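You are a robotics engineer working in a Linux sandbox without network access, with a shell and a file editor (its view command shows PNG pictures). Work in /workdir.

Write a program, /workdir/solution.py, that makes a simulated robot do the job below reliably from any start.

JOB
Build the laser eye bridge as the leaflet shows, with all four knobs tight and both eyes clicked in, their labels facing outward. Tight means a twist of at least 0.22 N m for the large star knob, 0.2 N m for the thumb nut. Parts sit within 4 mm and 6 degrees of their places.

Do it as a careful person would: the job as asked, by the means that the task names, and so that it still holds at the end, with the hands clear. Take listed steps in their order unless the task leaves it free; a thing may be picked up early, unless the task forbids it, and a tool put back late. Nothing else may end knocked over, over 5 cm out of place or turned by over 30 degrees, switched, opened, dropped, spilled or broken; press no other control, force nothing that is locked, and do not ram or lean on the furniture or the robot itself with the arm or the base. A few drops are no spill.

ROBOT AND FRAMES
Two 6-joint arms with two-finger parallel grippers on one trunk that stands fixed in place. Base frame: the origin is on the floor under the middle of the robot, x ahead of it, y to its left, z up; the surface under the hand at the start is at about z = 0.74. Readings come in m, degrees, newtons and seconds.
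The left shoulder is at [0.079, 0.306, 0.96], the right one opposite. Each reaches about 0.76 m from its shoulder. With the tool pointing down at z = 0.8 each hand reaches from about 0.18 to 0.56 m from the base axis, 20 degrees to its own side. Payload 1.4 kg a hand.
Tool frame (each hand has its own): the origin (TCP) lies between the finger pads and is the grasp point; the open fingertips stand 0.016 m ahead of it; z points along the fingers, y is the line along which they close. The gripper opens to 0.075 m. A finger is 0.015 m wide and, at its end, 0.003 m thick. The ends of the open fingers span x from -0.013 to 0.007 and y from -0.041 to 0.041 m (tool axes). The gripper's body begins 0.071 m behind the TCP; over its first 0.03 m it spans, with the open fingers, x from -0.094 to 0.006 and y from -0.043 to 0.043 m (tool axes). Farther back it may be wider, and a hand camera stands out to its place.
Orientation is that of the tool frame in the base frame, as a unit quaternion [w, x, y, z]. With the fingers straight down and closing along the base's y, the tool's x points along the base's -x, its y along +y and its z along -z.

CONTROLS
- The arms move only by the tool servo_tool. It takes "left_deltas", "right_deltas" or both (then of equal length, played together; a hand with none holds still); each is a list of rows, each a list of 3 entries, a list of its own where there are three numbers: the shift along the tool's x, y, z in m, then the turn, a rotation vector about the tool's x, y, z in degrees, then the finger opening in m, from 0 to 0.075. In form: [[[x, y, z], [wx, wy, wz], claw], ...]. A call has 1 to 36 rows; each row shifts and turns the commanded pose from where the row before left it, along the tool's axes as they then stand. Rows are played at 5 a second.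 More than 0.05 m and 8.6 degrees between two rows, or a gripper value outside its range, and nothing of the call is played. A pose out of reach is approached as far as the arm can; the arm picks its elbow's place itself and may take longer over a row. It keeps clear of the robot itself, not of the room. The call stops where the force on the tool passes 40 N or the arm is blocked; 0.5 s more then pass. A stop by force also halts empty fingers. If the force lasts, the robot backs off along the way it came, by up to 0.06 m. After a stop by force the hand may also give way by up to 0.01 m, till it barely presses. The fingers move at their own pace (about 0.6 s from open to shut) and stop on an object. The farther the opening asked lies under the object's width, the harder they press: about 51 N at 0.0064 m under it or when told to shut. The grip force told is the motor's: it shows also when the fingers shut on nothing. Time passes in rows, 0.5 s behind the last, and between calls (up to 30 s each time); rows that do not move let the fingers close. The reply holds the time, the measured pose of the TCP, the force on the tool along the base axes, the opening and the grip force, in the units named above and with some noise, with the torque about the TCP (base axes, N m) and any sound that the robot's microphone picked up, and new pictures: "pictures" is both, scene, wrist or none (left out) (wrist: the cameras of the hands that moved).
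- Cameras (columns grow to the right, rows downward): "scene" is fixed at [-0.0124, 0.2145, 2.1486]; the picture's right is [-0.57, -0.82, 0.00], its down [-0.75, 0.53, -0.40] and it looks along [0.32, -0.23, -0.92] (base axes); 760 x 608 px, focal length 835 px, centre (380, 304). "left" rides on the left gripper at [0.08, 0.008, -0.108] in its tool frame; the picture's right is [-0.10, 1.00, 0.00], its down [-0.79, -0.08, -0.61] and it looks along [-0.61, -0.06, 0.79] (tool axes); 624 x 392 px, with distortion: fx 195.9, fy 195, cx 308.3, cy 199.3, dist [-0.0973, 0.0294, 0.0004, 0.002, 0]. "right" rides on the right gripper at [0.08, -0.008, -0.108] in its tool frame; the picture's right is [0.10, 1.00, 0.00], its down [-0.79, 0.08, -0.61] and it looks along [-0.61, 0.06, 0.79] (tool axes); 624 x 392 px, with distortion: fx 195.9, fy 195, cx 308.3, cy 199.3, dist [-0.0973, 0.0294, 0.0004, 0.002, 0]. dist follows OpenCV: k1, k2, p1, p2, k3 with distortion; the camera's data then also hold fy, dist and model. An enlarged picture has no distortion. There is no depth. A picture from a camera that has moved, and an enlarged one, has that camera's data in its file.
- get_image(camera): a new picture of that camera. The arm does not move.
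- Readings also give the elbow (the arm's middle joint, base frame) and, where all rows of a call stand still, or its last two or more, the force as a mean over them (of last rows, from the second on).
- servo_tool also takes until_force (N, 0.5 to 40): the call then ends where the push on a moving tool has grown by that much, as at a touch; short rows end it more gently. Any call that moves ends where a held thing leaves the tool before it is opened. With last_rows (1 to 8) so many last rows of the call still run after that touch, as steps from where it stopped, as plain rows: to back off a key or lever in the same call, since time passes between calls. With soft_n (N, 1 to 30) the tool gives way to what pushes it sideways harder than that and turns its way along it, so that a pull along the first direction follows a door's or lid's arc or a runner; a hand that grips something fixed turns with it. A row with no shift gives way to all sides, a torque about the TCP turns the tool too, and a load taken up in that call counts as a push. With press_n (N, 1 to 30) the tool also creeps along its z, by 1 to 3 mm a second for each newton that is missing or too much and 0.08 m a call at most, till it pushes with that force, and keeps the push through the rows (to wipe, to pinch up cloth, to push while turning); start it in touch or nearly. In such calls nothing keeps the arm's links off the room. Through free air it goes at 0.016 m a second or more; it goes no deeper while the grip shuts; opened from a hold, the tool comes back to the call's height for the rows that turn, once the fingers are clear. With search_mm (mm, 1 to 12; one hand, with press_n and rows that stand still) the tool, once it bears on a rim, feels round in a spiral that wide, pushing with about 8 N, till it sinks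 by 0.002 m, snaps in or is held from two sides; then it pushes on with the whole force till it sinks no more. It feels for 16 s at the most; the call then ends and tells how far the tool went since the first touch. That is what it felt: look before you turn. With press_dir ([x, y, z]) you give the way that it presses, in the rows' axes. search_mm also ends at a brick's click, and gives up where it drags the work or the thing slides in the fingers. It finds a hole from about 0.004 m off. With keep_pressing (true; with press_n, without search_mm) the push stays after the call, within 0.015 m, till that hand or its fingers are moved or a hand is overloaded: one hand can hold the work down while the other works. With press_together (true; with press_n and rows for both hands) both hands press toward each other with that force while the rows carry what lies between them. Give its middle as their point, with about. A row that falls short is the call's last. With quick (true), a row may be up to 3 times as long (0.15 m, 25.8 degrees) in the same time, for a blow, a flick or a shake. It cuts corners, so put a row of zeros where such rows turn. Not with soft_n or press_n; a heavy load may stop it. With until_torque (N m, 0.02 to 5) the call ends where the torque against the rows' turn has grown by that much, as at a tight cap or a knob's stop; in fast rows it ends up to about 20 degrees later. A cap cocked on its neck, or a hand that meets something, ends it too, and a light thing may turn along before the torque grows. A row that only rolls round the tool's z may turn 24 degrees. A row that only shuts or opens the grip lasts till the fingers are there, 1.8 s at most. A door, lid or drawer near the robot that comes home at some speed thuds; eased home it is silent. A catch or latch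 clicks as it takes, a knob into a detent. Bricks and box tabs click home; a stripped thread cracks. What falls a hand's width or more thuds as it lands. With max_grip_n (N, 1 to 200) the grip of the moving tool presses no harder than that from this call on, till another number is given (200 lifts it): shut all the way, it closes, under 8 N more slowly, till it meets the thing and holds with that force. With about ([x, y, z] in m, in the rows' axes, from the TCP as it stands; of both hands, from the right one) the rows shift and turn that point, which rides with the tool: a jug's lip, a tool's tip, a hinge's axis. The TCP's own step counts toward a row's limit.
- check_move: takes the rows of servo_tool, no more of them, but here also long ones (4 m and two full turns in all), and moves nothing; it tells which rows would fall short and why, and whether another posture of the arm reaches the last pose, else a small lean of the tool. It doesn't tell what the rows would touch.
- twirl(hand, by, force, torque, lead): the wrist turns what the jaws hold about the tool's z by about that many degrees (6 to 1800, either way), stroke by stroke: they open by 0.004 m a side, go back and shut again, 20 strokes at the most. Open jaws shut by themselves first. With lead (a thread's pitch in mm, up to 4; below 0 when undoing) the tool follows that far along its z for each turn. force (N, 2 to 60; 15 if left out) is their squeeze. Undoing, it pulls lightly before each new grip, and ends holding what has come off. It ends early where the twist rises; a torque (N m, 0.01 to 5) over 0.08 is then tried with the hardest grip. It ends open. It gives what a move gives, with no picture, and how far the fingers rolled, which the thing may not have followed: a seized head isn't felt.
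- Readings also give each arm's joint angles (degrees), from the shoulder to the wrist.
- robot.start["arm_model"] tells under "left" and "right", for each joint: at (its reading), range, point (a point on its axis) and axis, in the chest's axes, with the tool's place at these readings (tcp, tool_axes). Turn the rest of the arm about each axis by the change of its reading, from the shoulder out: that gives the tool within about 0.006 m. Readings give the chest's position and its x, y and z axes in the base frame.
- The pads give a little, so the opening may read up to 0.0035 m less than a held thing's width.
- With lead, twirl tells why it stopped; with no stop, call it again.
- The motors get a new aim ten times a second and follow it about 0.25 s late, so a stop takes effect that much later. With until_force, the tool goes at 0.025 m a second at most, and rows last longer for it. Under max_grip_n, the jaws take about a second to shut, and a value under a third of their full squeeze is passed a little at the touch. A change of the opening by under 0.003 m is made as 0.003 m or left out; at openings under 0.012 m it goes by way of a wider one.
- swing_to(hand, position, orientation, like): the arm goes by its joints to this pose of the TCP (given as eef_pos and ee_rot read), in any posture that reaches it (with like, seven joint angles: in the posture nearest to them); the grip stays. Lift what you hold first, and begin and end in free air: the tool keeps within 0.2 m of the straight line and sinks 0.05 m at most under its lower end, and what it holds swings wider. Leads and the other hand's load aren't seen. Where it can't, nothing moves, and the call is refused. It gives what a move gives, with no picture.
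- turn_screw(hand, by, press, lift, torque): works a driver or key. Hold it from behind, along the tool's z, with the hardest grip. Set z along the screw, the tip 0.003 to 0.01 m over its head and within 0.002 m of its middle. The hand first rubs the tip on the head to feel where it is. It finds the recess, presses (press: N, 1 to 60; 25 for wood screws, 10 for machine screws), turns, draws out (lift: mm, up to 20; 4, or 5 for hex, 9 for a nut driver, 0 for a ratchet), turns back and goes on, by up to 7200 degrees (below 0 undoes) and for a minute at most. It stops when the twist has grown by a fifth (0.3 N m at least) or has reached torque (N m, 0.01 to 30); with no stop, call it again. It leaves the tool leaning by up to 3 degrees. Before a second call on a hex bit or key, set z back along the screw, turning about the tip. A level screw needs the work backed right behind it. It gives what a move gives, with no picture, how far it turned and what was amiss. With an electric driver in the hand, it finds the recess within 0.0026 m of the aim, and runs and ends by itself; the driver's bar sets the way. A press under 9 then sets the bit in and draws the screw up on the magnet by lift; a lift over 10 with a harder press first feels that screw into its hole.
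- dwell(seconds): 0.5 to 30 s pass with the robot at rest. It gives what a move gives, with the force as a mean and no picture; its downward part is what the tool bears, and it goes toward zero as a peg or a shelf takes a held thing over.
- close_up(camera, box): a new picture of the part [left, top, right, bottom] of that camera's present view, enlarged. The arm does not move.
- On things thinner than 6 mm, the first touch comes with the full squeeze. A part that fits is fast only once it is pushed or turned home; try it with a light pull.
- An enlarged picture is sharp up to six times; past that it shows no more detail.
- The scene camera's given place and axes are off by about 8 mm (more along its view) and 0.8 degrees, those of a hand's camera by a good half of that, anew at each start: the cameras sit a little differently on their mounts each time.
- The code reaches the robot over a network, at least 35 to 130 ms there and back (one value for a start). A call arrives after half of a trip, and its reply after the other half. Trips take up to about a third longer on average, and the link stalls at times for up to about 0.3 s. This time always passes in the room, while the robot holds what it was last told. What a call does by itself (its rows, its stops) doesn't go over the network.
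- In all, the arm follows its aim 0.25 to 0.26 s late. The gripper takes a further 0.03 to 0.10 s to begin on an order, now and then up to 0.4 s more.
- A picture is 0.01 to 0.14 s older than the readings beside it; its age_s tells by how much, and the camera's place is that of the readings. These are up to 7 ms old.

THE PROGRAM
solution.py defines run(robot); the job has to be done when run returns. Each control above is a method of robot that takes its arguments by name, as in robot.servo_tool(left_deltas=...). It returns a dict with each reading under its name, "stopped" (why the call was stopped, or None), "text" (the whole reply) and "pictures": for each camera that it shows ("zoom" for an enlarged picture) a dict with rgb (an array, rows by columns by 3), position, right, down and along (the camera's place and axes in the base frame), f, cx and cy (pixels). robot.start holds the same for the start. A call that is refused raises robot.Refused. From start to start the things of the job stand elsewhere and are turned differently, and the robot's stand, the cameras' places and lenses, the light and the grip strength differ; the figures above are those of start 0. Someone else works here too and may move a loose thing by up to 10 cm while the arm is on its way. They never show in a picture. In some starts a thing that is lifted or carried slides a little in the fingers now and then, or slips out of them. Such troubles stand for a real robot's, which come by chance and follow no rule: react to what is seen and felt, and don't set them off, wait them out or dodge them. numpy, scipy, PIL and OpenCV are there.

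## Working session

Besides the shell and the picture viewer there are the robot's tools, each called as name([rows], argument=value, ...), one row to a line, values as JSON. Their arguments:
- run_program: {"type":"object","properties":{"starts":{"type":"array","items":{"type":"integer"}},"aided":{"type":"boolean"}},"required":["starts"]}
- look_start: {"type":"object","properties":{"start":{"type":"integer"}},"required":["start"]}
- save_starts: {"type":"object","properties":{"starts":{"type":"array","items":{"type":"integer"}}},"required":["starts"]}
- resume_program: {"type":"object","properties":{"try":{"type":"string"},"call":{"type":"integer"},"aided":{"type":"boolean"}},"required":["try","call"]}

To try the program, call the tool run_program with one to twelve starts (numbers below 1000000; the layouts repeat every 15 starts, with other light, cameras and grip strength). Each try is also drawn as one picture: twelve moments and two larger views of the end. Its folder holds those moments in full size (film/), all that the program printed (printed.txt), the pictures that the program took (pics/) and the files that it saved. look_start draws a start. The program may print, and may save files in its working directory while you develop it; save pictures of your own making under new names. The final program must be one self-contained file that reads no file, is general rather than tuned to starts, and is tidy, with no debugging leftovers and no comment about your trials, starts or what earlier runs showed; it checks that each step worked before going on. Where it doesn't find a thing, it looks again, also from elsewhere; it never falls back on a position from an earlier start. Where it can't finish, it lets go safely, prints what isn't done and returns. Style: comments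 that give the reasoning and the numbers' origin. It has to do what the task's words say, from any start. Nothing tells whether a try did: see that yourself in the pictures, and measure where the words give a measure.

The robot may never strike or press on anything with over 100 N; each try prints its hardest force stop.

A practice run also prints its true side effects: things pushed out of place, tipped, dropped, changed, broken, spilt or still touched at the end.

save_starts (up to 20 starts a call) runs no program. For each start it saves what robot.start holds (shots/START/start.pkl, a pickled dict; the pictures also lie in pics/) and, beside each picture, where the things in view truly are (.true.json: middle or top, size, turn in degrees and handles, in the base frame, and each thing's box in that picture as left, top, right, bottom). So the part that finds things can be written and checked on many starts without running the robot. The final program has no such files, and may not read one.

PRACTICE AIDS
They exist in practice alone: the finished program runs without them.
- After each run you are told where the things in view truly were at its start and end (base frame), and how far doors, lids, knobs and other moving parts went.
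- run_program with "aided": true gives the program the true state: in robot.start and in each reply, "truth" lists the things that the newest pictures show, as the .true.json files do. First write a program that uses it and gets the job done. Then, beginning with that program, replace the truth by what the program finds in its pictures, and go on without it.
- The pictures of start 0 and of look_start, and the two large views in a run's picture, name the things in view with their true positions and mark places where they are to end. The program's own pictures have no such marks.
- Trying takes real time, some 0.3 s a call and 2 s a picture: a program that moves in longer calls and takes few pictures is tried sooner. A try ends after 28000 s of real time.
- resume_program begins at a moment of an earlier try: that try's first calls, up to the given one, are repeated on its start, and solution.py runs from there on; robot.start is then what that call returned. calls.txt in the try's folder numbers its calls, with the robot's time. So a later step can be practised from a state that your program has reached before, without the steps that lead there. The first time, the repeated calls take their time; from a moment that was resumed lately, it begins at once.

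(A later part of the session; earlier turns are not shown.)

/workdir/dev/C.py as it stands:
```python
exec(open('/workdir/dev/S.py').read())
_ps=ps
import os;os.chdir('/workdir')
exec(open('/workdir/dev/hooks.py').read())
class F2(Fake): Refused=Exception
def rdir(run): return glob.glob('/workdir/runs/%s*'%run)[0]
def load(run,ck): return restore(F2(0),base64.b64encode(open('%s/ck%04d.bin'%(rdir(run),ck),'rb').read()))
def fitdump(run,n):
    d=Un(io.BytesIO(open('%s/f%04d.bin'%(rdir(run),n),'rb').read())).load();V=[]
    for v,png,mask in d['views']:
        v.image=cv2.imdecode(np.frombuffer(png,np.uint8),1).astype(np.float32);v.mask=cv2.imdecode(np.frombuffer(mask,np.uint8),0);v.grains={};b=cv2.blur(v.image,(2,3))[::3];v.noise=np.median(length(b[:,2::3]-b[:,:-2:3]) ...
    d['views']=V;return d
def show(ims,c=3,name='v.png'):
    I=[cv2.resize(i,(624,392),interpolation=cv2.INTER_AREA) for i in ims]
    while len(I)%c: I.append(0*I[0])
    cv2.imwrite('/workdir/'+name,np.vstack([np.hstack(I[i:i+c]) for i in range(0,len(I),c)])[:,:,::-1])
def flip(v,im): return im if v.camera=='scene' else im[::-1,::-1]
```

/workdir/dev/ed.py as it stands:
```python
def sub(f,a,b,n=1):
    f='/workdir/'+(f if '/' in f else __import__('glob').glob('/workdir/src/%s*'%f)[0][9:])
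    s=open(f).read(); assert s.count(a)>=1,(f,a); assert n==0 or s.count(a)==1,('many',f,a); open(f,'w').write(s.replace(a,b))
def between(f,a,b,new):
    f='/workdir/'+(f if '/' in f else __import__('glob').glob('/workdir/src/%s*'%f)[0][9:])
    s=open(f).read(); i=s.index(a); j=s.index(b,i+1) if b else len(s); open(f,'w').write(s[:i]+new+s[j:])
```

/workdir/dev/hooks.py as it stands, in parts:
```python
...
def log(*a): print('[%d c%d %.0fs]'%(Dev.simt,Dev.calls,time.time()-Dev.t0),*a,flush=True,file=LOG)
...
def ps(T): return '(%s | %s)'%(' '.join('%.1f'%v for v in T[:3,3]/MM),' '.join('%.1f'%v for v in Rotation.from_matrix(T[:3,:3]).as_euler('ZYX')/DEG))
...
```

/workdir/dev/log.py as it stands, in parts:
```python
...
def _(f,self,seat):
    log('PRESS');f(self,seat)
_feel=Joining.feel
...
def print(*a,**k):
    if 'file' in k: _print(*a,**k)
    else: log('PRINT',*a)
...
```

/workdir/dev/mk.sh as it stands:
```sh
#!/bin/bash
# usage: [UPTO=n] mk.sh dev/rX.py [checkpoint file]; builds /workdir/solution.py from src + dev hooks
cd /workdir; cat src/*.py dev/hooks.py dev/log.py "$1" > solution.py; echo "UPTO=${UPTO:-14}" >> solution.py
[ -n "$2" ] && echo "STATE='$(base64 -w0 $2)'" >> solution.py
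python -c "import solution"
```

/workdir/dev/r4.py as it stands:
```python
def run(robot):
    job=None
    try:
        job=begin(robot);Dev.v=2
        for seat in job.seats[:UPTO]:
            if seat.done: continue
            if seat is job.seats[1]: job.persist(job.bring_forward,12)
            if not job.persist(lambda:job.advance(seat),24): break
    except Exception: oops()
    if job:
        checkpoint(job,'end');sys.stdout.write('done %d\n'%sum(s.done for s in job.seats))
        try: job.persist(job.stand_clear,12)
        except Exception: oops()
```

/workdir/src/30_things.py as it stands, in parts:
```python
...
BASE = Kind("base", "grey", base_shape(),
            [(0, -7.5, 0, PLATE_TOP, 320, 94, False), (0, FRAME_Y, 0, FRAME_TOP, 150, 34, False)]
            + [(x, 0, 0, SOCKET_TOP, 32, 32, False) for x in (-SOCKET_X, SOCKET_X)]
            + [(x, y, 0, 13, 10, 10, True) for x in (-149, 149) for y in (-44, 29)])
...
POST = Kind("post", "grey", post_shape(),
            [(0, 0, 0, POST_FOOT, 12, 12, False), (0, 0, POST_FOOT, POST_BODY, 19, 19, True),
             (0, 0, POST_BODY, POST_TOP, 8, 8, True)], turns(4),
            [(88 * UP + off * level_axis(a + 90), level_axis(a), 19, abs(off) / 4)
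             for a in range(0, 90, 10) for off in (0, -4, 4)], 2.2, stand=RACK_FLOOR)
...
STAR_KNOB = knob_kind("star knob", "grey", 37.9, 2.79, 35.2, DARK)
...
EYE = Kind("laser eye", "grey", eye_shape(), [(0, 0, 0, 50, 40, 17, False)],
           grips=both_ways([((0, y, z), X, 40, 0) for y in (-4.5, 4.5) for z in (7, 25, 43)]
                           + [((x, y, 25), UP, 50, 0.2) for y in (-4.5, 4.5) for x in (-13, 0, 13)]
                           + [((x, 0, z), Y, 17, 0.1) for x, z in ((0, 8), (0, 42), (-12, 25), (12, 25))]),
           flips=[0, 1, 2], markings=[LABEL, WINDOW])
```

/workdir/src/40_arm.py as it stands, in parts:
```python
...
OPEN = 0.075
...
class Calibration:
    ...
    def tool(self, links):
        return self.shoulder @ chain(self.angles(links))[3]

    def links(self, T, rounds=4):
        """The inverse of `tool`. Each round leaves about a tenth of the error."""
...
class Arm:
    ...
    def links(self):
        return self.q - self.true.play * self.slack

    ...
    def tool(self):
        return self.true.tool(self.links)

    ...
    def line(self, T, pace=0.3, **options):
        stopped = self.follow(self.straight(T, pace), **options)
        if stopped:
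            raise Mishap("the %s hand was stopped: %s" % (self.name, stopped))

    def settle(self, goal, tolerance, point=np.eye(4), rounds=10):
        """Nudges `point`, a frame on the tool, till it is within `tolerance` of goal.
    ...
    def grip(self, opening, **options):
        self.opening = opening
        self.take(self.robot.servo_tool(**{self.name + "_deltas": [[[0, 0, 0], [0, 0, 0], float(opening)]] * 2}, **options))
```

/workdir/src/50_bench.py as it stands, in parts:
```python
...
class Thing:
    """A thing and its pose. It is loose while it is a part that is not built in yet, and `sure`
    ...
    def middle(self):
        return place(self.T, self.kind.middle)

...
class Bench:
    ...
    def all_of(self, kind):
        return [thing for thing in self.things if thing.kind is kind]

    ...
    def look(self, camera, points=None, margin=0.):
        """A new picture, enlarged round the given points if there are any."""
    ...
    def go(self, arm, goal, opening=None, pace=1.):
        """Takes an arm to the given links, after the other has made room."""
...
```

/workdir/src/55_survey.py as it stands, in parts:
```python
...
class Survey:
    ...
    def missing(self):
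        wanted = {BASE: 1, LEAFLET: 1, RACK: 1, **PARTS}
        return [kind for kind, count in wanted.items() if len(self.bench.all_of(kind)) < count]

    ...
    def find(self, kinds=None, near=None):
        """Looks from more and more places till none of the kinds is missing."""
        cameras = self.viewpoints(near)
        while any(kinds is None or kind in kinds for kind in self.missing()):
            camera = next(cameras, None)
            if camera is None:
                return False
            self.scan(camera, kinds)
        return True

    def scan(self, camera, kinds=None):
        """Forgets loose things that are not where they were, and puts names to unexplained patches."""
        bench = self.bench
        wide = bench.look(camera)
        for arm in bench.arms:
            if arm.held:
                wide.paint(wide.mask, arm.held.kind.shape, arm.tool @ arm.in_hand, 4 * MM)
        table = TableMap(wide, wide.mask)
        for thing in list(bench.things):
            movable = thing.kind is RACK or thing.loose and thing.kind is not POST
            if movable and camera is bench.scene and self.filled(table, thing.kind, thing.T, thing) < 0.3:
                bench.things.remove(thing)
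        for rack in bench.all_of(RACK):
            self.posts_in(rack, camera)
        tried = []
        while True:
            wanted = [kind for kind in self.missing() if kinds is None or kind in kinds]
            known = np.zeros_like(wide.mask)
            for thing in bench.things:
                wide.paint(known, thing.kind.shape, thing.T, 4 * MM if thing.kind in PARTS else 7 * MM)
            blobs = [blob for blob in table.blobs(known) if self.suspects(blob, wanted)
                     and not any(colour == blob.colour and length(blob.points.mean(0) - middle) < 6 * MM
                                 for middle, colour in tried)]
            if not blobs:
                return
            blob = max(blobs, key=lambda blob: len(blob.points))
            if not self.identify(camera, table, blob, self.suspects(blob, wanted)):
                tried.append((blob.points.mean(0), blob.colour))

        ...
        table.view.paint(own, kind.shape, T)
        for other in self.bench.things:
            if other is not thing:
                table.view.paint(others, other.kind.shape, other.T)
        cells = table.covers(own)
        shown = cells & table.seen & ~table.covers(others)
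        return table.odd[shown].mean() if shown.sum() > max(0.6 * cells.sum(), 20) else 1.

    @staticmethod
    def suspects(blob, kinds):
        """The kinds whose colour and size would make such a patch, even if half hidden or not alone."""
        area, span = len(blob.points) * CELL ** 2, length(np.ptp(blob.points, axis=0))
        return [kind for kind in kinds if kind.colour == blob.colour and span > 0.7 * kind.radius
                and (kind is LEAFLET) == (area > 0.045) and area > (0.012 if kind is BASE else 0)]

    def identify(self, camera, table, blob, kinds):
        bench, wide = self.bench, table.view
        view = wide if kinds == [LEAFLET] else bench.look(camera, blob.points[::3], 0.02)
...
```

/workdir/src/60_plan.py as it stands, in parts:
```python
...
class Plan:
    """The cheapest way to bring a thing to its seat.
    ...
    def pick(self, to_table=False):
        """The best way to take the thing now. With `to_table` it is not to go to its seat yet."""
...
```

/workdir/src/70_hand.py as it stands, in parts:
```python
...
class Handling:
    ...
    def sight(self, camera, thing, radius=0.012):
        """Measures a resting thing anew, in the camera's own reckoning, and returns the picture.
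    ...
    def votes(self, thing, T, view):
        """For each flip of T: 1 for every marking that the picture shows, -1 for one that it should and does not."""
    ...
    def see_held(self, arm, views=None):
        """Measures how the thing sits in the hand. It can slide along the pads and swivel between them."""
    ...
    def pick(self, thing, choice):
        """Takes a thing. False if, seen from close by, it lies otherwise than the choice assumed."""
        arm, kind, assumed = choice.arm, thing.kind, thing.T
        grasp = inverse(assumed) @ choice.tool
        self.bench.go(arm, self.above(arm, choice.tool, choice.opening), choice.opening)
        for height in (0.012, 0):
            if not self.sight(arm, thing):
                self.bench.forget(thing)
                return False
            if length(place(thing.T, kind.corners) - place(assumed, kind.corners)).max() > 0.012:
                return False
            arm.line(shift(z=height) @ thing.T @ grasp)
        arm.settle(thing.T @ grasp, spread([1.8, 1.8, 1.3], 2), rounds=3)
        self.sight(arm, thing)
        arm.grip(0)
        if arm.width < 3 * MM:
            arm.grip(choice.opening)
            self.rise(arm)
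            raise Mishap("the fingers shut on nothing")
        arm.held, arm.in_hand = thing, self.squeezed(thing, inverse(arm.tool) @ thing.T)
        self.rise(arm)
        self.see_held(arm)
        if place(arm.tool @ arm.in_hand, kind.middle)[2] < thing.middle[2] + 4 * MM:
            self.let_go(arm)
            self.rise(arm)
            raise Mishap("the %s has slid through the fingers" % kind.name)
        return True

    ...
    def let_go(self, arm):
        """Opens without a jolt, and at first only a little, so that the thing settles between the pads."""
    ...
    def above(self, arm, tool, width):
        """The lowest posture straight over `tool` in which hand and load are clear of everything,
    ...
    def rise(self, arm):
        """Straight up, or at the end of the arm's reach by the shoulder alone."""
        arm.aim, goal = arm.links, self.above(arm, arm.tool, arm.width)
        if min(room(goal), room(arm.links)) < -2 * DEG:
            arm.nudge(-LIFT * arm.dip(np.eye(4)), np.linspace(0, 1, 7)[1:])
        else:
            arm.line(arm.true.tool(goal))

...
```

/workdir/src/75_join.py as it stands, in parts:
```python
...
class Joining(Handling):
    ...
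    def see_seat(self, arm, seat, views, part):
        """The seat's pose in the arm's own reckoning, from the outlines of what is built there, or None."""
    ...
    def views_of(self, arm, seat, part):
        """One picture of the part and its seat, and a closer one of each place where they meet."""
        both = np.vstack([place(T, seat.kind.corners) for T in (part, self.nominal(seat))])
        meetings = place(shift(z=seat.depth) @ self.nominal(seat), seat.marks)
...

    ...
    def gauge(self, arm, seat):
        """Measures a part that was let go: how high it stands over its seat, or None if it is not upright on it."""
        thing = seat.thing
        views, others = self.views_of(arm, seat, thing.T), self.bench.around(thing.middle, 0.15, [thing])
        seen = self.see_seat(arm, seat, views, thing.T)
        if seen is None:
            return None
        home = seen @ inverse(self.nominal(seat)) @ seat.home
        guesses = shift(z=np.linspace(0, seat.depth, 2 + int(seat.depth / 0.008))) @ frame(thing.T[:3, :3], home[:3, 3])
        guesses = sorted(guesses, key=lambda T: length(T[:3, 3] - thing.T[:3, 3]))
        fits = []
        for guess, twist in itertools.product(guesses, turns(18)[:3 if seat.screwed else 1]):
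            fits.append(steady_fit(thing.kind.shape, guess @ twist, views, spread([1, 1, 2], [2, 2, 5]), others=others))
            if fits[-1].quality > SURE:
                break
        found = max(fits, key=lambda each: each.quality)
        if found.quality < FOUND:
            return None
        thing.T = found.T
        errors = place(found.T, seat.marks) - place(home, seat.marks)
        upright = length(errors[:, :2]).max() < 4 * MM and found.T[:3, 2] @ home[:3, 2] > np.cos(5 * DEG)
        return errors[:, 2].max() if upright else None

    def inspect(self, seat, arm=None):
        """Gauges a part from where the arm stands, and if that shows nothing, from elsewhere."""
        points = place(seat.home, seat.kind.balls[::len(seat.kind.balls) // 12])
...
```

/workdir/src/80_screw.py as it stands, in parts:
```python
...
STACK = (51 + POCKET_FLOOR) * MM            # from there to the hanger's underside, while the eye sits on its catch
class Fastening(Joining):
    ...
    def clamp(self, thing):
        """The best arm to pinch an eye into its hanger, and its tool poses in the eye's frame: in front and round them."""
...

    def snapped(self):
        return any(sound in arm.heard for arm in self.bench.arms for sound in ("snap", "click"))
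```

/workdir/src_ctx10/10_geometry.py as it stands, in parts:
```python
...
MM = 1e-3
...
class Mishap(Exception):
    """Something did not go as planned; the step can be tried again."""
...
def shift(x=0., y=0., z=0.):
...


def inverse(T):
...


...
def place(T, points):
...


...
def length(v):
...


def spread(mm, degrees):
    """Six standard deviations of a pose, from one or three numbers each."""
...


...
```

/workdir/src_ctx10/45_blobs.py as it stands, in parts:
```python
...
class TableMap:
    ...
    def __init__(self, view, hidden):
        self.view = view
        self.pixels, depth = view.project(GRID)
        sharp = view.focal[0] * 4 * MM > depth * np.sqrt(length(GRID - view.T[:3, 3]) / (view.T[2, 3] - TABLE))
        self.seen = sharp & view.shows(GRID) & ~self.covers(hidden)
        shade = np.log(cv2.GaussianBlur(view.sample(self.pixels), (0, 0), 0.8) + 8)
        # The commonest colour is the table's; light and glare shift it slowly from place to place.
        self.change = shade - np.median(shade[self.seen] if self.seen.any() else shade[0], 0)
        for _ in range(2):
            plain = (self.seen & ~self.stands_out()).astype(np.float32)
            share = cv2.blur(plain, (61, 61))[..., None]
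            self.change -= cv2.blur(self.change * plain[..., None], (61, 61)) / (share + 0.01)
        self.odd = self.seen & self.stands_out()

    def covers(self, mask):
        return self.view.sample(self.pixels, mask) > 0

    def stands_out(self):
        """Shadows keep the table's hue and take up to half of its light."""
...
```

run_program(starts=[40,42,44])

```text
start 40: the program ran to its end; ended at 263 s after 90 calls; force stops 0; side effects: none; picture: runs/036_start40/film.png
truly, at the start (base frame, m): cross bar middle [0.698, -0.297, 0.754], turned -106.0 degrees; bridge post middle [0.63, 0.42, 0.823], turned -90.0 degrees; height spacer middle [0.545, 0.503, 0.749], turned -38.0 degrees; sensor hanger middle [0.416, 0.013, 0.769], turned 172.0 degrees; bridge post middle [0.63, 0.36, 0.823], turned -90.0 degrees; height spacer middle [0.597, 0.114, 0.749], turned 66.0 degrees; sensor hanger middle [0.477, -0.179, 0.769], turned -65.0 degrees; reflector strip middle [0.559, -0.338, 0.748], turned 56.0 degrees; large star knob middle [0.474, 0.361, 0.753], turned -66.0 degrees; thumb nut middle [0.357, 0.172, 0.753], turned -75.0 degrees; laser eye middle [0.38, -0.106, 0.748], turned -136.0 degrees; large star knob middle [0.66, 0.498, 0.753], turned 24.0 degrees; thumb nut middle [0.595, 0.215, 0.753], turned -179.0 degrees; laser eye middle [0.227, -0.124, 0.748], turned -179.0 degrees
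truly, at the end (base frame, m): cross bar middle [0.698, -0.297, 0.754], turned -106.0 degrees; bridge post middle [0.63, 0.42, 0.823], turned -90.0 degrees; height spacer middle [0.545, 0.503, 0.749], turned -38.0 degrees; sensor hanger middle [0.416, 0.013, 0.769], turned 172.0 degrees; bridge post middle [0.63, 0.36, 0.823], turned -90.0 degrees; height spacer middle [0.597, 0.114, 0.749], turned 66.0 degrees; sensor hanger middle [0.477, -0.179, 0.769], turned -65.0 degrees; reflector strip middle [0.559, -0.338, 0.748], turned 56.0 degrees; large star knob middle [0.474, 0.361, 0.753], turned -66.0 degrees; thumb nut middle [0.357, 0.172, 0.753], turned -75.0 degrees; laser eye middle [0.38, -0.106, 0.748], turned -136.0 degrees; large star knob middle [0.66, 0.498, 0.753], turned 24.0 degrees; thumb nut middle [0.595, 0.215, 0.753], turned -179.0 degrees; laser eye middle [0.227, -0.124, 0.748], turned -179.0 degrees
right 0.92 [0.76 -1.95 0.26 | 0.23 -0.11 -0.36]
right 0.91 [-1.11 0.17 0.50 | 0.19 0.02 -0.16]
right 1.00 [-1.34 0.33 -0.82 | 0.12 -0.40 -0.04]
right 1.00 [-1.18 0.30 0.09 | 0.09 -0.19 -0.09]

start 42: the program ran to its end; ended at 236 s after 115 calls; force stops 0; side effects: none; picture: runs/036_start42/film.png
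truly, at the start (base frame, m): cross bar middle [0.651, -0.1, 0.754], turned -88.0 degrees; bridge post middle [0.63, 0.42, 0.823], turned -90.0 degrees; height spacer middle [0.485, 0.391, 0.749], turned -124.0 degrees; sensor hanger middle [0.478, -0.082, 0.769], turned -64.0 degrees; bridge post middle [0.63, 0.36, 0.823], turned -90.0 degrees; height spacer middle [0.461, 0.556, 0.749], turned 80.0 degrees; sensor hanger middle [0.38, -0.042, 0.769], turned 68.0 degrees; reflector strip middle [0.428, -0.408, 0.748], turned -2.0 degrees; large star knob middle [0.422, 0.172, 0.753], turned 52.0 degrees; thumb nut middle [0.346, 0.298, 0.753], turned 131.0 degrees; laser eye middle [0.378, 0.049, 0.748], turned -42.0 degrees; large star knob middle [0.559, 0.234, 0.753], turned -39.0 degrees; thumb nut middle [0.639, 0.227, 0.753], turned -53.0 degrees; laser eye middle [0.605, 0.133, 0.748], turned -82.0 degrees
truly, at the end (base frame, m): cross bar middle [0.651, -0.1, 0.754], turned -88.0 degrees; bridge post middle [0.63, 0.42, 0.823], turned -90.0 degrees; height spacer middle [0.485, 0.391, 0.749], turned -124.0 degrees; sensor hanger middle [0.478, -0.082, 0.769], turned -64.0 degrees; bridge post middle [0.63, 0.36, 0.823], turned -90.0 degrees; height spacer middle [0.461, 0.556, 0.749], turned 80.0 degrees; sensor hanger middle [0.38, -0.042, 0.769], turned 68.0 degrees; reflector strip middle [0.428, -0.408, 0.748], turned -2.0 degrees; large star knob middle [0.422, 0.172, 0.753], turned 52.0 degrees; thumb nut middle [0.346, 0.298, 0.753], turned 131.0 degrees; laser eye middle [0.378, 0.049, 0.748], turned -42.0 degrees; large star knob middle [0.559, 0.234, 0.753], turned -39.0 degrees; thumb nut middle [0.639, 0.227, 0.753], turned -53.0 degrees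; laser eye middle [0.605, 0.133, 0.748], turned -82.0 degrees
right 0.99 [-1.73 -0.17 -0.19 | 0.29 -0.06 0.22]
right 0.97 [-1.73 -0.22 -0.42 | 0.34 -0.08 0.20]
right 0.98 [-2.10 -0.39 -0.40 | 0.21 -0.03 0.06]
right 0.96 [-1.92 -0.21 -1.12 | -0.04 0.13 -0.04]

start 44: the program ran to its end; ended at 191 s after 90 calls; force stops 0; side effects: none; picture: runs/036_start44/film.png
truly, at the start (base frame, m): cross bar middle [0.66, -0.146, 0.754], turned 75.0 degrees; bridge post middle [0.63, 0.22, 0.823], turned -90.0 degrees; height spacer middle [0.379, -0.112, 0.749], turned 121.0 degrees; sensor hanger middle [0.411, -0.263, 0.769], turned -25.0 degrees; bridge post middle [0.63, 0.16, 0.823], turned -90.0 degrees; height spacer middle [0.586, 0.073, 0.749], turned 58.0 degrees; sensor hanger middle [0.396, -0.353, 0.769], turned -38.0 degrees; reflector strip middle [0.709, -0.538, 0.748], turned -50.0 degrees; large star knob middle [0.355, 0.193, 0.753], turned -133.0 degrees; thumb nut middle [0.563, -0.03, 0.753], turned -134.0 degrees; laser eye middle [0.371, -0.174, 0.748], turned -95.0 degrees; large star knob middle [0.285, -0.041, 0.753], turned 89.0 degrees; thumb nut middle [0.561, 0.27, 0.753], turned 133.0 degrees; laser eye middle [0.455, -0.554, 0.748], turned 95.0 degrees
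truly, at the end (base frame, m): cross bar middle [0.66, -0.146, 0.754], turned 75.0 degrees; bridge post middle [0.63, 0.22, 0.823], turned -90.0 degrees; height spacer middle [0.379, -0.112, 0.749], turned 121.0 degrees; sensor hanger middle [0.411, -0.263, 0.769], turned -25.0 degrees; bridge post middle [0.63, 0.16, 0.823], turned -90.0 degrees; height spacer middle [0.586, 0.073, 0.749], turned 58.0 degrees; sensor hanger middle [0.396, -0.353, 0.769], turned -38.0 degrees; reflector strip middle [0.709, -0.538, 0.748], turned -50.0 degrees; large star knob middle [0.355, 0.193, 0.753], turned -133.0 degrees; thumb nut middle [0.563, -0.03, 0.753], turned -134.0 degrees; laser eye middle [0.371, -0.174, 0.748], turned -95.0 degrees; large star knob middle [0.285, -0.041, 0.753], turned 89.0 degrees; thumb nut middle [0.561, 0.27, 0.753], turned 133.0 degrees; laser eye middle [0.455, -0.554, 0.748], turned 95.0 degrees
left 1.00 [0.99 1.13 -1.47 | -0.29 -0.20 -0.16]
left 1.00 [-0.79 -0.77 -1.62 | -0.18 -0.01 -0.22]
left 0.96 [-0.71 -1.33 -0.86 | -0.08 -0.11 -0.10]
left 0.96 [-0.33 -1.81 -1.28 | -0.08 0.05 -0.04]
```

```bash
cd /workdir; cat > /tmp/e2.py <<'E'
exec(open('/workdir/dev/ed.py').read())
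between('70','''        self.rise(arm)
        self.see_held(arm)
        if place(''','    @staticmethod\n    def squeezed','''        for _ in range(2):
            self.rise(arm)
            self.see_held(arm)
            if place(arm.tool @ arm.in_hand, kind.middle)[2] > thing.middle[2] + 4 * MM:
                return True
        self.let_go(arm)
        self.rise(arm)
        raise Mishap("the %s has slid through the fingers" % kind.name)

''')
between('80','''        thing = seat.thing
        if not self.snapped():''','    def snapped(','''        thing = seat.thing
        arm, front, there = self.clamp(thing)
        self.bench.go(arm, arm.true.links(thing.T @ front), OPEN)
        arm.settle(thing.T @ front, spread(3, 1.5), rounds=2)
        seen = self.see_seat(arm, seat, self.views_of(arm, seat, thing.T), thing.T)
        home = thing.T if seen is None else seen            # the open jaws have 1 cm to spare on either side
        goal = shift(z=-1.5 * MM) @ home @ there            # the upper finger is to touch first
        try:
            arm.line(goal, 0.15)
            arm.settle(goal, spread([1.5, 3, 1.5], 2), rounds=4)
            arm.grip(STACK + 6 * MM)
            arm.grip(0)
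            seat.pinches += abs(arm.width + 2 * MM - STACK) < 2.5 * MM          # catch and pads give 1 mm each
        finally:
            arm.grip(OPEN)
            arm.aim = arm.links
            arm.line(home @ front, 0.15, free=False)
        # A snap can go unheard; an eye that two full pinches have held all the way down is in.
        if seat.pinches + self.snapped() < 2:
            raise Mishap("the %s has not clicked in" % thing.kind.name)
        seat.done = True

''')
sub('dev/log.py',"    log('PRESS');f(self,seat)","""    log('PRESS');f(self,seat);arm=max(self.bench.arms,key=lambda a:length(a.links-a.home));T=seat.thing.T
    self.votes(seat.thing,T,self.bench.look(arm,place(T,EYE.corners),.02));self.gauge(arm,seat);seat.thing.T=T""")
E
python /tmp/e2.py; cat dev/world.py | cut -c1-180; cat > dev/t38.py <<'E'
exec(open('/workdir/dev/C.py').read())
# smoke test of the changed code on stored pictures
j=load('035_start39',628);b=j.bench;d=fitdump('035_start39',271);v=d['views'][0]
b.look=lambda *a,**k:v
th=Thing(STAR_KNOB,d['T']);b.things.append(th);print(j.hands.sight(b.arms[0],th) is not None)
b.things.remove(th);a=[a for a in b.arms if a.name==v.camera][0];n=len(b.things);t=time.time();j.survey.scan(a,[STAR_KNOB]);print([(x.kind.name,x.middle,x.T[2,:3]) for x in b.things[n:]],time.time()-t)
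print(j.hands.sight(a,b.things[-1]) is not None, Plan(b,b.things[-1],j.seats[7]).pick().cost)
j=load('035_start42',239);b=j.bench;d=fitdump('035_start42',102);v=d['views'][0];b.look=lambda *a,**k:v;n=len(b.things);j.survey.scan(b.arms[0],[POST]);print([(x.kind.name,x.middle) for x in b.things[n:]])
print(j.hands.sight(b.arms[0],b.things[-1]) is not None);c=Plan(b,b.things[-1],j.seats[2]).pick();print(c.cost,ps(c.tool),ps(c.arm.true.tool(j.hands.above(c.arm,c.tool,c.opening))))
c.arm.held=b.things[-1];c.arm.in_hand=inverse(c.tool)@b.things[-1].T;print(ps(c.arm.true.tool(j.hands.above(c.arm,c.tool,.019))))
E
python dev/t38.py
```

```text
exec(open('/workdir/dev/S.py').read())
KN={'cross bar':BAR,'bridge post':POST,'height spacer':SPACER,'sensor hanger':HANGER,'reflector strip':STRIP,'large star knob':STAR_KNOB,'thumb nut':THUMB_NUT,'laser eye':EYE}
class Fake2(Fake):
    def get_image(s,camera): return s.start
    def close_up(s,camera,box): return {'pictures':{'zoom':s.start['pictures'][camera]}}
def world(st):
    b=Bench(Fake2(st));tr=truth(st)
    for t in tr:
        k=KN.get(t['name'])
        if not k: continue
        T=frame(p=t['centre'])@turn(2,t['yaw']*DEG)@turn(0,t['tilt']*DEG)@frame(p=-(k.corners.min(0)+k.corners.max(0))/2)
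        if k is not POST: T=k.resting(T,place(T,k.middle))
        b.things.append(Thing(k,T))
    py=np.mean([t.T[1,3] for t in b.all_of(POST)])
    b.things.append(Thing(RACK,shift(.63,py,TABLE)@turn(2,-90*DEG)))
    b.things.append(Thing(BASE,shift(.51,py-.29,TABLE)@turn(2,-90*DEG)))
    fn='/tmp/leaf%d.pkl'%st
    try: L=pickle.load(open(fn,'rb'))
    except Exception:
        w=b.look(b.scene);tb=TableMap(w,w.mask);s=Survey(b);L=None
        for bl in tb.blobs(np.zeros_like(w.mask)):
            if len(bl.points)*CELL**2>.03:
                f=locate(LEAFLET.shape,s.leaflet_poses(bl),[w],.06,spread([15,15,2],[.4,.4,10]))
                if L is None or f.quality>L[0]: L=(f.quality,f.T)
        pickle.dump(L,open(fn,'wb'))
    if L and L[0]>.5: b.things.append(Thing(LEAFLET,L[1]))
    else: print('no leaflet',st,L and L[0])
    for a in b.arms: a.q=a.aim=a.home.copy()
    b.unknown=[]
    return b
False
[('star knob', array([0.3 , 0.14, 0.76]), array([-0.83, -0.  ,  0.56]))] 0.5543594360351562
True 0.9312286255445217
[('post', array([0.63, 0.42, 0.81]))]
True
1.2356209368505544 (626.9 410.3 840.7 | -170.5 35.0 179.7) (626.9 410.3 925.7 | -170.5 35.0 179.7)
(626.9 410.3 885.7 | -170.5 35.0 179.7)
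```

```bash
cd /workdir; cat > /tmp/e3.py <<'E'
exec(open('/workdir/dev/ed.py').read())
sub('55','self.scan(camera, kinds)','self.scan(camera)')
sub('55','''    def scan(self, camera, kinds=None):''','''    def scan(self, camera):''')
sub('55','''        tried = []
        while True:
            wanted = [kind for kind in self.missing() if kinds is None or kind in kinds]
''','''        # The base comes first: the cameras are calibrated on it before anything else is measured.
        tried, calibrated = [], bool(bench.all_of(BASE))
        while True:
            wanted = [kind for kind in self.missing() if calibrated or kind is BASE]
''')
E
python /tmp/e3.py; grep -n "scan(" src/*.py; dev/mk.sh dev/r4.py
```

```text
src/55_survey.py:21:        self.scan(self.bench.scene)
src/55_survey.py:57:            self.scan(camera)
src/55_survey.py:60:    def scan(self, camera):
```

run_program(starts=[50,51,52,54,55,57,59,62,63,64])

```text
start 50: the program ran to its end; ended at 224 s after 106 calls; force stops 0; side effects: none; picture: runs/037_start50/film.png
truly, at the start (base frame, m): cross bar middle [0.619, -0.218, 0.754], turned -67.0 degrees; bridge post middle [0.63, 0.42, 0.823], turned -90.0 degrees; height spacer middle [0.574, 0.131, 0.749], turned -69.0 degrees; sensor hanger middle [0.583, -0.406, 0.769], turned -148.0 degrees; bridge post middle [0.63, 0.36, 0.823], turned -90.0 degrees; height spacer middle [0.276, 0.366, 0.749], turned 129.0 degrees; sensor hanger middle [0.262, 0.053, 0.769], turned 70.0 degrees; reflector strip middle [0.436, -0.24, 0.748], turned 176.0 degrees; large star knob middle [0.583, 0.275, 0.753], turned 101.0 degrees; thumb nut middle [0.624, 0.223, 0.753], turned 16.0 degrees; laser eye middle [0.342, -0.061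, 0.748], turned 79.0 degrees; large star knob middle [0.418, 0.556, 0.753], turned -55.0 degrees; thumb nut middle [0.555, 0.34, 0.753], turned -128.0 degrees; laser eye middle [0.395, -0.173, 0.748], turned -107.0 degrees
truly, at the end (base frame, m): cross bar middle [0.619, -0.218, 0.754], turned -67.0 degrees; bridge post middle [0.63, 0.42, 0.823], turned -90.0 degrees; height spacer middle [0.574, 0.131, 0.749], turned -69.0 degrees; sensor hanger middle [0.583, -0.406, 0.769], turned -148.0 degrees; bridge post middle [0.63, 0.36, 0.823], turned -90.0 degrees; height spacer middle [0.276, 0.366, 0.749], turned 129.0 degrees; sensor hanger middle [0.262, 0.053, 0.769], turned 70.0 degrees; reflector strip middle [0.44, 0.403, 0.748], turned 141.0 degrees; large star knob middle [0.583, 0.275, 0.753], turned 101.0 degrees; thumb nut middle [0.624, 0.223, 0.753], turned 16.0 degrees; laser eye middle [0.342, -0.061, 0.748], turned 79.0 degrees; large star knob middle [0.418, 0.556, 0.753], turned -55.0 degrees; thumb nut middle [0.555, 0.34, 0.753], turned -128.0 degrees; laser eye middle [0.395, -0.173, 0.748], turned -107.0 degrees
TypeError: _() takes 5 positional arguments but 6 were given
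done 0

start 51: the program ran to its end; ended at 382 s after 165 calls; force stops 0; side effects: none; picture: runs/037_start51/film.png
truly, at the start (base frame, m): cross bar middle [0.619, -0.233, 0.754], turned -87.0 degrees; bridge post middle [0.63, 0.27, 0.823], turned -90.0 degrees; height spacer middle [0.408, -0.043, 0.749], turned 44.0 degrees; sensor hanger middle [0.756, -0.32, 0.769], turned -125.0 degrees; bridge post middle [0.63, 0.21, 0.823], turned -90.0 degrees; height spacer middle [0.672, 0.084, 0.749], turned 17.0 degrees; sensor hanger middle [0.362, -0.464, 0.769], turned -42.0 degrees; reflector strip middle [0.675, -0.447, 0.748], turned -81.0 degrees; large star knob middle [0.436, 0.423, 0.753], turned 68.0 degrees; thumb nut middle [0.283, 0.147, 0.753], turned 177.0 degrees; laser eye middle [0.47, -0.495, 0.748], turned 70.0 degrees; large star knob middle [0.597, 0.076, 0.753], turned 16.0 degrees; thumb nut middle [0.551, 0.28, 0.753], turned -154.0 degrees; laser eye middle [0.545, -0.31, 0.748], turned -12.0 degrees
truly, at the end (base frame, m): cross bar middle [0.619, -0.233, 0.754], turned -87.0 degrees; bridge post middle [0.63, 0.27, 0.823], turned -90.0 degrees; height spacer middle [0.408, -0.043, 0.749], turned 44.0 degrees; sensor hanger middle [0.756, -0.32, 0.769], turned -125.0 degrees; bridge post middle [0.63, 0.21, 0.823], turned -90.0 degrees; height spacer middle [0.672, 0.084, 0.749], turned 17.0 degrees; sensor hanger middle [0.362, -0.464, 0.769], turned -42.0 degrees; reflector strip middle [0.292, 0.007, 0.748], turned 100.0 degrees; large star knob middle [0.436, 0.423, 0.753], turned 68.0 degrees; thumb nut middle [0.283, 0.147, 0.753], turned 177.0 degrees; laser eye middle [0.47, -0.495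, 0.748], turned 70.0 degrees; large star knob middle [0.597, 0.076, 0.753], turned 16.0 degrees; thumb nut middle [0.551, 0.28, 0.753], turned -154.0 degrees; laser eye middle [0.545, -0.31, 0.748], turned -12.0 degrees
TypeError: _() takes 5 positional arguments but 6 were given
done 0

start 52: the program ran to its end; ended at 258 s after 107 calls; force stops 0; side effects: none; picture: runs/037_start52/film.png
truly, at the start (base frame, m): cross bar middle [0.626, -0.08, 0.754], turned 75.0 degrees; bridge post middle [0.63, 0.27, 0.823], turned -90.0 degrees; height spacer middle [0.552, 0.299, 0.749], turned -128.0 degrees; sensor hanger middle [0.442, -0.122, 0.769], turned -86.0 degrees; bridge post middle [0.63, 0.21, 0.823], turned -90.0 degrees; height spacer middle [0.343, 0.282, 0.749], turned -56.0 degrees; sensor hanger middle [0.602, -0.322, 0.769], turned -30.0 degrees; reflector strip middle [0.338, -0.34, 0.748], turned 55.0 degrees; large star knob middle [0.419, 0.047, 0.753], turned 86.0 degrees; thumb nut middle [0.627, 0.343, 0.753], turned -20.0 degrees; laser eye middle [0.371, -0.228, 0.748], turned 122.0 degrees; large star knob middle [0.421, 0.218, 0.753], turned 2.0 degrees; thumb nut middle [0.476, 0.34, 0.753], turned 88.0 degrees; laser eye middle [0.534, -0.424, 0.748], turned 47.0 degrees
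truly, at the end (base frame, m): cross bar middle [0.626, -0.08, 0.754], turned 75.0 degrees; bridge post middle [0.63, 0.27, 0.823], turned -90.0 degrees; height spacer middle [0.552, 0.299, 0.749], turned -128.0 degrees; sensor hanger middle [0.439, -0.122, 0.761], turned -79.0 degrees; bridge post middle [0.63, 0.21, 0.823], turned -90.0 degrees; height spacer middle [0.343, 0.282, 0.749], turned -56.0 degrees; sensor hanger middle [0.602, -0.322, 0.769], turned -30.0 degrees; reflector strip middle [0.398, -0.459, 0.748], turned -60.0 degrees; large star knob middle [0.419, 0.047, 0.753], turned 86.0 degrees; thumb nut middle [0.627, 0.343, 0.753], turned -20.0 degrees; laser eye middle [0.371, -0.228, 0.748], turned 122.0 degrees; large star knob middle [0.421, 0.218, 0.753], turned 2.0 degrees; thumb nut middle [0.476, 0.34, 0.753], turned 88.0 degrees; laser eye middle [0.534, -0.424, 0.748], turned 47.0 degrees
TypeError: _() takes 5 positional arguments but 6 were given
done 0

start 54: the program ran to its end; ended at 271 s after 135 calls; force stops 0; side effects: none; picture: runs/037_start54/film.png
truly, at the start (base frame, m): cross bar middle [0.662, -0.242, 0.754], turned 3.0 degrees; bridge post middle [0.63, 0.42, 0.823], turned -90.0 degrees; height spacer middle [0.599, 0.532, 0.749], turned 154.0 degrees; sensor hanger middle [0.422, -0.265, 0.769], turned -178.0 degrees; bridge post middle [0.63, 0.36, 0.823], turned -90.0 degrees; height spacer middle [0.251, 0.452, 0.749], turned 88.0 degrees; sensor hanger middle [0.585, -0.342, 0.769], turned 93.0 degrees; reflector strip middle [0.405, -0.138, 0.748], turned 153.0 degrees; large star knob middle [0.594, 0.244, 0.753], turned 141.0 degrees; thumb nut middle [0.382, 0.141, 0.753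], turned 107.0 degrees; laser eye middle [0.562, -0.103, 0.748], turned -9.0 degrees; large star knob middle [0.566, 0.144, 0.753], turned -147.0 degrees; thumb nut middle [0.442, 0.299, 0.753], turned -46.0 degrees; laser eye middle [0.405, 0.016, 0.748], turned -127.0 degrees
truly, at the end (base frame, m): cross bar middle [0.662, -0.242, 0.754], turned 3.0 degrees; bridge post middle [0.63, 0.42, 0.823], turned -90.0 degrees; height spacer middle [0.599, 0.532, 0.749], turned 154.0 degrees; sensor hanger middle [0.377, -0.22, 0.769], turned 178.0 degrees; bridge post middle [0.63, 0.36, 0.823], turned -90.0 degrees; height spacer middle [0.251, 0.452, 0.749], turned 88.0 degrees; sensor hanger middle [0.585, -0.342, 0.769], turned 93.0 degrees; reflector strip middle [0.292, -0.082, 0.748], turned 120.0 degrees; large star knob middle [0.594, 0.244, 0.753], turned 141.0 degrees; thumb nut middle [0.382, 0.141, 0.753], turned 107.0 degrees; laser eye middle [0.562, -0.103, 0.748], turned -9.0 degrees; large star knob middle [0.566, 0.144, 0.753], turned -147.0 degrees; thumb nut middle [0.442, 0.299, 0.753], turned -46.0 degrees; laser eye middle [0.405, 0.016, 0.748], turned -127.0 degrees
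TypeError: _() takes 5 positional arguments but 6 were given
done 0

start 55: the program ran to its end; ended at 295 s after 123 calls; force stops 0; side effects: none; picture: runs/037_start55/film.png
truly, at the start (base frame, m): cross bar middle [0.698, -0.297, 0.754], turned -106.0 degrees; bridge post middle [0.63, 0.42, 0.823], turned -90.0 degrees; height spacer middle [0.545, 0.503, 0.749], turned -38.0 degrees; sensor hanger middle [0.416, 0.013, 0.769], turned 172.0 degrees; bridge post middle [0.63, 0.36, 0.823], turned -90.0 degrees; height spacer middle [0.597, 0.114, 0.749], turned 66.0 degrees; sensor hanger middle [0.477, -0.179, 0.769], turned -65.0 degrees; reflector strip middle [0.559, -0.338, 0.748], turned 56.0 degrees; large star knob middle [0.474, 0.361, 0.753], turned -66.0 degrees; thumb nut middle [0.357, 0.172, 0.753], turned -75.0 degrees; laser eye middle [0.38, -0.106, 0.748], turned -136.0 degrees; large star knob middle [0.66, 0.498, 0.753], turned 24.0 degrees; thumb nut middle [0.595, 0.215, 0.753], turned -179.0 degrees; laser eye middle [0.227, -0.124, 0.748], turned -179.0 degrees
truly, at the end (base frame, m): cross bar middle [0.698, -0.297, 0.754], turned -106.0 degrees; bridge post middle [0.63, 0.42, 0.823], turned -90.0 degrees; height spacer middle [0.545, 0.503, 0.749], turned -38.0 degrees; sensor hanger middle [0.416, 0.013, 0.769], turned 172.0 degrees; bridge post middle [0.63, 0.36, 0.823], turned -90.0 degrees; height spacer middle [0.597, 0.114, 0.749], turned 66.0 degrees; sensor hanger middle [0.477, -0.179, 0.769], turned -65.0 degrees; reflector strip middle [0.314, 0.341, 0.748], turned 60.0 degrees; large star knob middle [0.474, 0.361, 0.753], turned -66.0 degrees; thumb nut middle [0.357, 0.172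, 0.753], turned -75.0 degrees; laser eye middle [0.38, -0.106, 0.748], turned -136.0 degrees; large star knob middle [0.66, 0.498, 0.753], turned 24.0 degrees; thumb nut middle [0.595, 0.215, 0.753], turned -179.0 degrees; laser eye middle [0.227, -0.124, 0.748], turned -179.0 degrees
TypeError: _() takes 5 positional arguments but 6 were given
done 0

start 57: the program ran to its end; ended at 282 s after 153 calls; force stops 0; side effects: none; picture: runs/037_start57/film.png
truly, at the start (base frame, m): cross bar middle [0.651, -0.1, 0.754], turned -88.0 degrees; bridge post middle [0.63, 0.42, 0.823], turned -90.0 degrees; height spacer middle [0.485, 0.391, 0.749], turned -124.0 degrees; sensor hanger middle [0.478, -0.082, 0.769], turned -64.0 degrees; bridge post middle [0.63, 0.36, 0.823], turned -90.0 degrees; height spacer middle [0.461, 0.556, 0.749], turned 80.0 degrees; sensor hanger middle [0.38, -0.042, 0.769], turned 68.0 degrees; reflector strip middle [0.428, -0.408, 0.748], turned -2.0 degrees; large star knob middle [0.422, 0.172, 0.753], turned 52.0 degrees; thumb nut middle [0.346, 0.298, 0.753], turned 131.0 degrees; laser eye middle [0.378, 0.049, 0.748], turned -42.0 degrees; large star knob middle [0.559, 0.234, 0.753], turned -39.0 degrees; thumb nut middle [0.639, 0.227, 0.753], turned -53.0 degrees; laser eye middle [0.605, 0.133, 0.748], turned -82.0 degrees
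truly, at the end (base frame, m): cross bar middle [0.651, -0.1, 0.754], turned -88.0 degrees; bridge post middle [0.63, 0.42, 0.823], turned -90.0 degrees; height spacer middle [0.485, 0.391, 0.749], turned -124.0 degrees; sensor hanger middle [0.478, -0.082, 0.769], turned -64.0 degrees; bridge post middle [0.63, 0.36, 0.823], turned -90.0 degrees; height spacer middle [0.461, 0.556, 0.749], turned 80.0 degrees; sensor hanger middle [0.38, -0.042, 0.769], turned 68.0 degrees; reflector strip middle [0.32, -0.198, 0.748], turned -59.0 degrees; large star knob middle [0.422, 0.172, 0.753], turned 52.0 degrees; thumb nut middle [0.346, 0.298, 0.753], turned 131.0 degrees; laser eye middle [0.378, 0.049, 0.748], turned -42.0 degrees; large star knob middle [0.559, 0.234, 0.753], turned -39.0 degrees; thumb nut middle [0.639, 0.227, 0.753], turned -53.0 degrees; laser eye middle [0.605, 0.133, 0.748], turned -82.0 degrees
TypeError: _() takes 5 positional arguments but 6 were given
done 0

start 59: the program ran to its end; ended at 277 s after 106 calls; force stops 0; side effects: none; picture: runs/037_start59/film.png
truly, at the start (base frame, m): cross bar middle [0.66, -0.146, 0.754], turned 75.0 degrees; bridge post middle [0.63, 0.22, 0.823], turned -90.0 degrees; height spacer middle [0.379, -0.112, 0.749], turned 121.0 degrees; sensor hanger middle [0.411, -0.263, 0.769], turned -25.0 degrees; bridge post middle [0.63, 0.16, 0.823], turned -90.0 degrees; height spacer middle [0.586, 0.073, 0.749], turned 58.0 degrees; sensor hanger middle [0.396, -0.353, 0.769], turned -38.0 degrees; reflector strip middle [0.709, -0.538, 0.748], turned -50.0 degrees; large star knob middle [0.355, 0.193, 0.753], turned -133.0 degrees; thumb nut middle [0.563, -0.03,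 0.753], turned -134.0 degrees; laser eye middle [0.371, -0.174, 0.748], turned -95.0 degrees; large star knob middle [0.285, -0.041, 0.753], turned 89.0 degrees; thumb nut middle [0.561, 0.27, 0.753], turned 133.0 degrees; laser eye middle [0.455, -0.554, 0.748], turned 95.0 degrees
truly, at the end (base frame, m): cross bar middle [0.66, -0.146, 0.754], turned 75.0 degrees; bridge post middle [0.63, 0.22, 0.823], turned -90.0 degrees; height spacer middle [0.379, -0.112, 0.749], turned 121.0 degrees; sensor hanger middle [0.411, -0.263, 0.769], turned -25.0 degrees; bridge post middle [0.63, 0.16, 0.823], turned -90.0 degrees; height spacer middle [0.586, 0.073, 0.749], turned 58.0 degrees; sensor hanger middle [0.396, -0.353, 0.769], turned -38.0 degrees; reflector strip middle [0.31, 0.119, 0.748], turned 100.0 degrees; large star knob middle [0.355, 0.193, 0.753], turned -133.0 degrees; thumb nut middle [0.563, -0.03, 0.753], turned -134.0 degrees; laser eye middle [0.371, -0.174, 0.748], turned -95.0 degrees; large star knob middle [0.285, -0.041, 0.753], turned 89.0 degrees; thumb nut middle [0.561, 0.27, 0.753], turned 133.0 degrees; laser eye middle [0.455, -0.554, 0.748], turned 95.0 degrees
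TypeError: _() takes 5 positional arguments but 6 were given
done 0

start 62: the program ran to its end; ended at 235 s after 104 calls; force stops 0; side effects: none; picture: runs/037_start62/film.png
truly, at the start (base frame, m): cross bar middle [0.675, -0.198, 0.754], turned 86.0 degrees; bridge post middle [0.63, 0.32, 0.823], turned -90.0 degrees; height spacer middle [0.357, 0.082, 0.749], turned -174.0 degrees; sensor hanger middle [0.536, -0.247, 0.769], turned -32.0 degrees; bridge post middle [0.63, 0.26, 0.823], turned -90.0 degrees; height spacer middle [0.604, 0.416, 0.749], turned 30.0 degrees; sensor hanger middle [0.564, -0.13, 0.769], turned 123.0 degrees; reflector strip middle [0.389, -0.473, 0.748], turned 136.0 degrees; large star knob middle [0.486, 0.276, 0.753], turned -149.0 degrees; thumb nut middle [0.432, 0.082, 0.753], turned 0.0 degrees; laser eye middle [0.237, -0.171, 0.748], turned 25.0 degrees; large star knob middle [0.535, 0.358, 0.753], turned -169.0 degrees; thumb nut middle [0.562, 0.231, 0.753], turned 74.0 degrees; laser eye middle [0.356, -0.147, 0.748], turned 157.0 degrees
truly, at the end (base frame, m): cross bar middle [0.675, -0.198, 0.754], turned 86.0 degrees; bridge post middle [0.63, 0.32, 0.823], turned -90.0 degrees; height spacer middle [0.357, 0.082, 0.749], turned -174.0 degrees; sensor hanger middle [0.536, -0.247, 0.769], turned -32.0 degrees; bridge post middle [0.63, 0.26, 0.823], turned -90.0 degrees; height spacer middle [0.604, 0.416, 0.749], turned 30.0 degrees; sensor hanger middle [0.564, -0.13, 0.769], turned 123.0 degrees; reflector strip middle [0.477, -0.447, 0.748], turned 160.0 degrees; large star knob middle [0.486, 0.276, 0.753], turned -149.0 degrees; thumb nut middle [0.432, 0.082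, 0.753], turned 0.0 degrees; laser eye middle [0.237, -0.171, 0.748], turned 25.0 degrees; large star knob middle [0.535, 0.358, 0.753], turned -169.0 degrees; thumb nut middle [0.562, 0.231, 0.753], turned 74.0 degrees; laser eye middle [0.356, -0.147, 0.748], turned 157.0 degrees
TypeError: _() takes 5 positional arguments but 6 were given
done 0

start 63: the program ran to its end; ended at 228 s after 104 calls; force stops 0; side effects: none; picture: runs/037_start63/film.png
truly, at the start (base frame, m): cross bar middle [0.628, -0.046, 0.754], turned 86.0 degrees; bridge post middle [0.63, 0.37, 0.823], turned -90.0 degrees; height spacer middle [0.396, 0.048, 0.749], turned 169.0 degrees; sensor hanger middle [0.735, -0.189, 0.769], turned 142.0 degrees; bridge post middle [0.63, 0.31, 0.823], turned -90.0 degrees; height spacer middle [0.531, 0.45, 0.749], turned -49.0 degrees; sensor hanger middle [0.421, -0.384, 0.769], turned 2.0 degrees; reflector strip middle [0.52, -0.203, 0.748], turned 162.0 degrees; large star knob middle [0.438, 0.19, 0.753], turned 134.0 degrees; thumb nut middle [0.373, 0.35, 0.753], turned -90.0 degrees; laser eye middle [0.622, -0.456, 0.748], turned -18.0 degrees; large star knob middle [0.607, 0.185, 0.753], turned 132.0 degrees; thumb nut middle [0.372, 0.395, 0.753], turned 167.0 degrees; laser eye middle [0.516, -0.415, 0.748], turned 144.0 degrees
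truly, at the end (base frame, m): cross bar middle [0.628, -0.046, 0.754], turned 86.0 degrees; bridge post middle [0.63, 0.37, 0.823], turned -90.0 degrees; height spacer middle [0.396, 0.048, 0.749], turned 169.0 degrees; sensor hanger middle [0.735, -0.189, 0.769], turned 142.0 degrees; bridge post middle [0.63, 0.31, 0.823], turned -90.0 degrees; height spacer middle [0.531, 0.45, 0.749], turned -49.0 degrees; sensor hanger middle [0.421, -0.384, 0.769], turned 2.0 degrees; reflector strip middle [0.287, 0.15, 0.748], turned -79.0 degrees; large star knob middle [0.438, 0.19, 0.753], turned 134.0 degrees; thumb nut middle [0.373, 0.35, 0.753], turned -90.0 degrees; laser eye middle [0.622, -0.456, 0.748], turned -18.0 degrees; large star knob middle [0.607, 0.185, 0.753], turned 132.0 degrees; thumb nut middle [0.372, 0.395, 0.753], turned 167.0 degrees; laser eye middle [0.516, -0.415, 0.748], turned 144.0 degrees
TypeError: _() takes 5 positional arguments but 6 were given
done 0

start 64: the program ran to its end; ended at 291 s after 128 calls; force stops 0; side effects: none; picture: runs/037_start64/film.png
truly, at the start (base frame, m): cross bar middle [0.616, -0.102, 0.754], turned 83.0 degrees; bridge post middle [0.63, 0.32, 0.823], turned -90.0 degrees; height spacer middle [0.563, 0.277, 0.749], turned 45.0 degrees; sensor hanger middle [0.419, -0.14, 0.769], turned -75.0 degrees; bridge post middle [0.63, 0.26, 0.823], turned -90.0 degrees; height spacer middle [0.564, 0.164, 0.749], turned 34.0 degrees; sensor hanger middle [0.432, -0.324, 0.769], turned -168.0 degrees; reflector strip middle [0.328, -0.421, 0.748], turned -14.0 degrees; large star knob middle [0.339, 0.06, 0.753], turned -18.0 degrees; thumb nut middle [0.471, 0.47, 0.753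], turned -156.0 degrees; laser eye middle [0.582, -0.392, 0.748], turned -98.0 degrees; large star knob middle [0.567, 0.081, 0.753], turned 12.0 degrees; thumb nut middle [0.398, 0.384, 0.753], turned 160.0 degrees; laser eye middle [0.704, -0.262, 0.748], turned 173.0 degrees
truly, at the end (base frame, m): cross bar middle [0.616, -0.102, 0.754], turned 83.0 degrees; bridge post middle [0.63, 0.32, 0.823], turned -90.0 degrees; height spacer middle [0.563, 0.277, 0.749], turned 45.0 degrees; sensor hanger middle [0.419, -0.14, 0.769], turned -75.0 degrees; bridge post middle [0.63, 0.26, 0.823], turned -90.0 degrees; height spacer middle [0.564, 0.164, 0.749], turned 34.0 degrees; sensor hanger middle [0.432, -0.324, 0.769], turned -168.0 degrees; reflector strip middle [0.286, -0.061, 0.748], turned 99.0 degrees; large star knob middle [0.339, 0.06, 0.753], turned -18.0 degrees; thumb nut middle [0.471, 0.47, 0.753], turned -156.0 degrees; laser eye middle [0.582, -0.392, 0.748], turned -98.0 degrees; large star knob middle [0.567, 0.081, 0.753], turned 12.0 degrees; thumb nut middle [0.398, 0.384, 0.753], turned 160.0 degrees; laser eye middle [0.704, -0.262, 0.748], turned 173.0 degrees
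TypeError: _() takes 5 positional arguments but 6 were given
done 0
```

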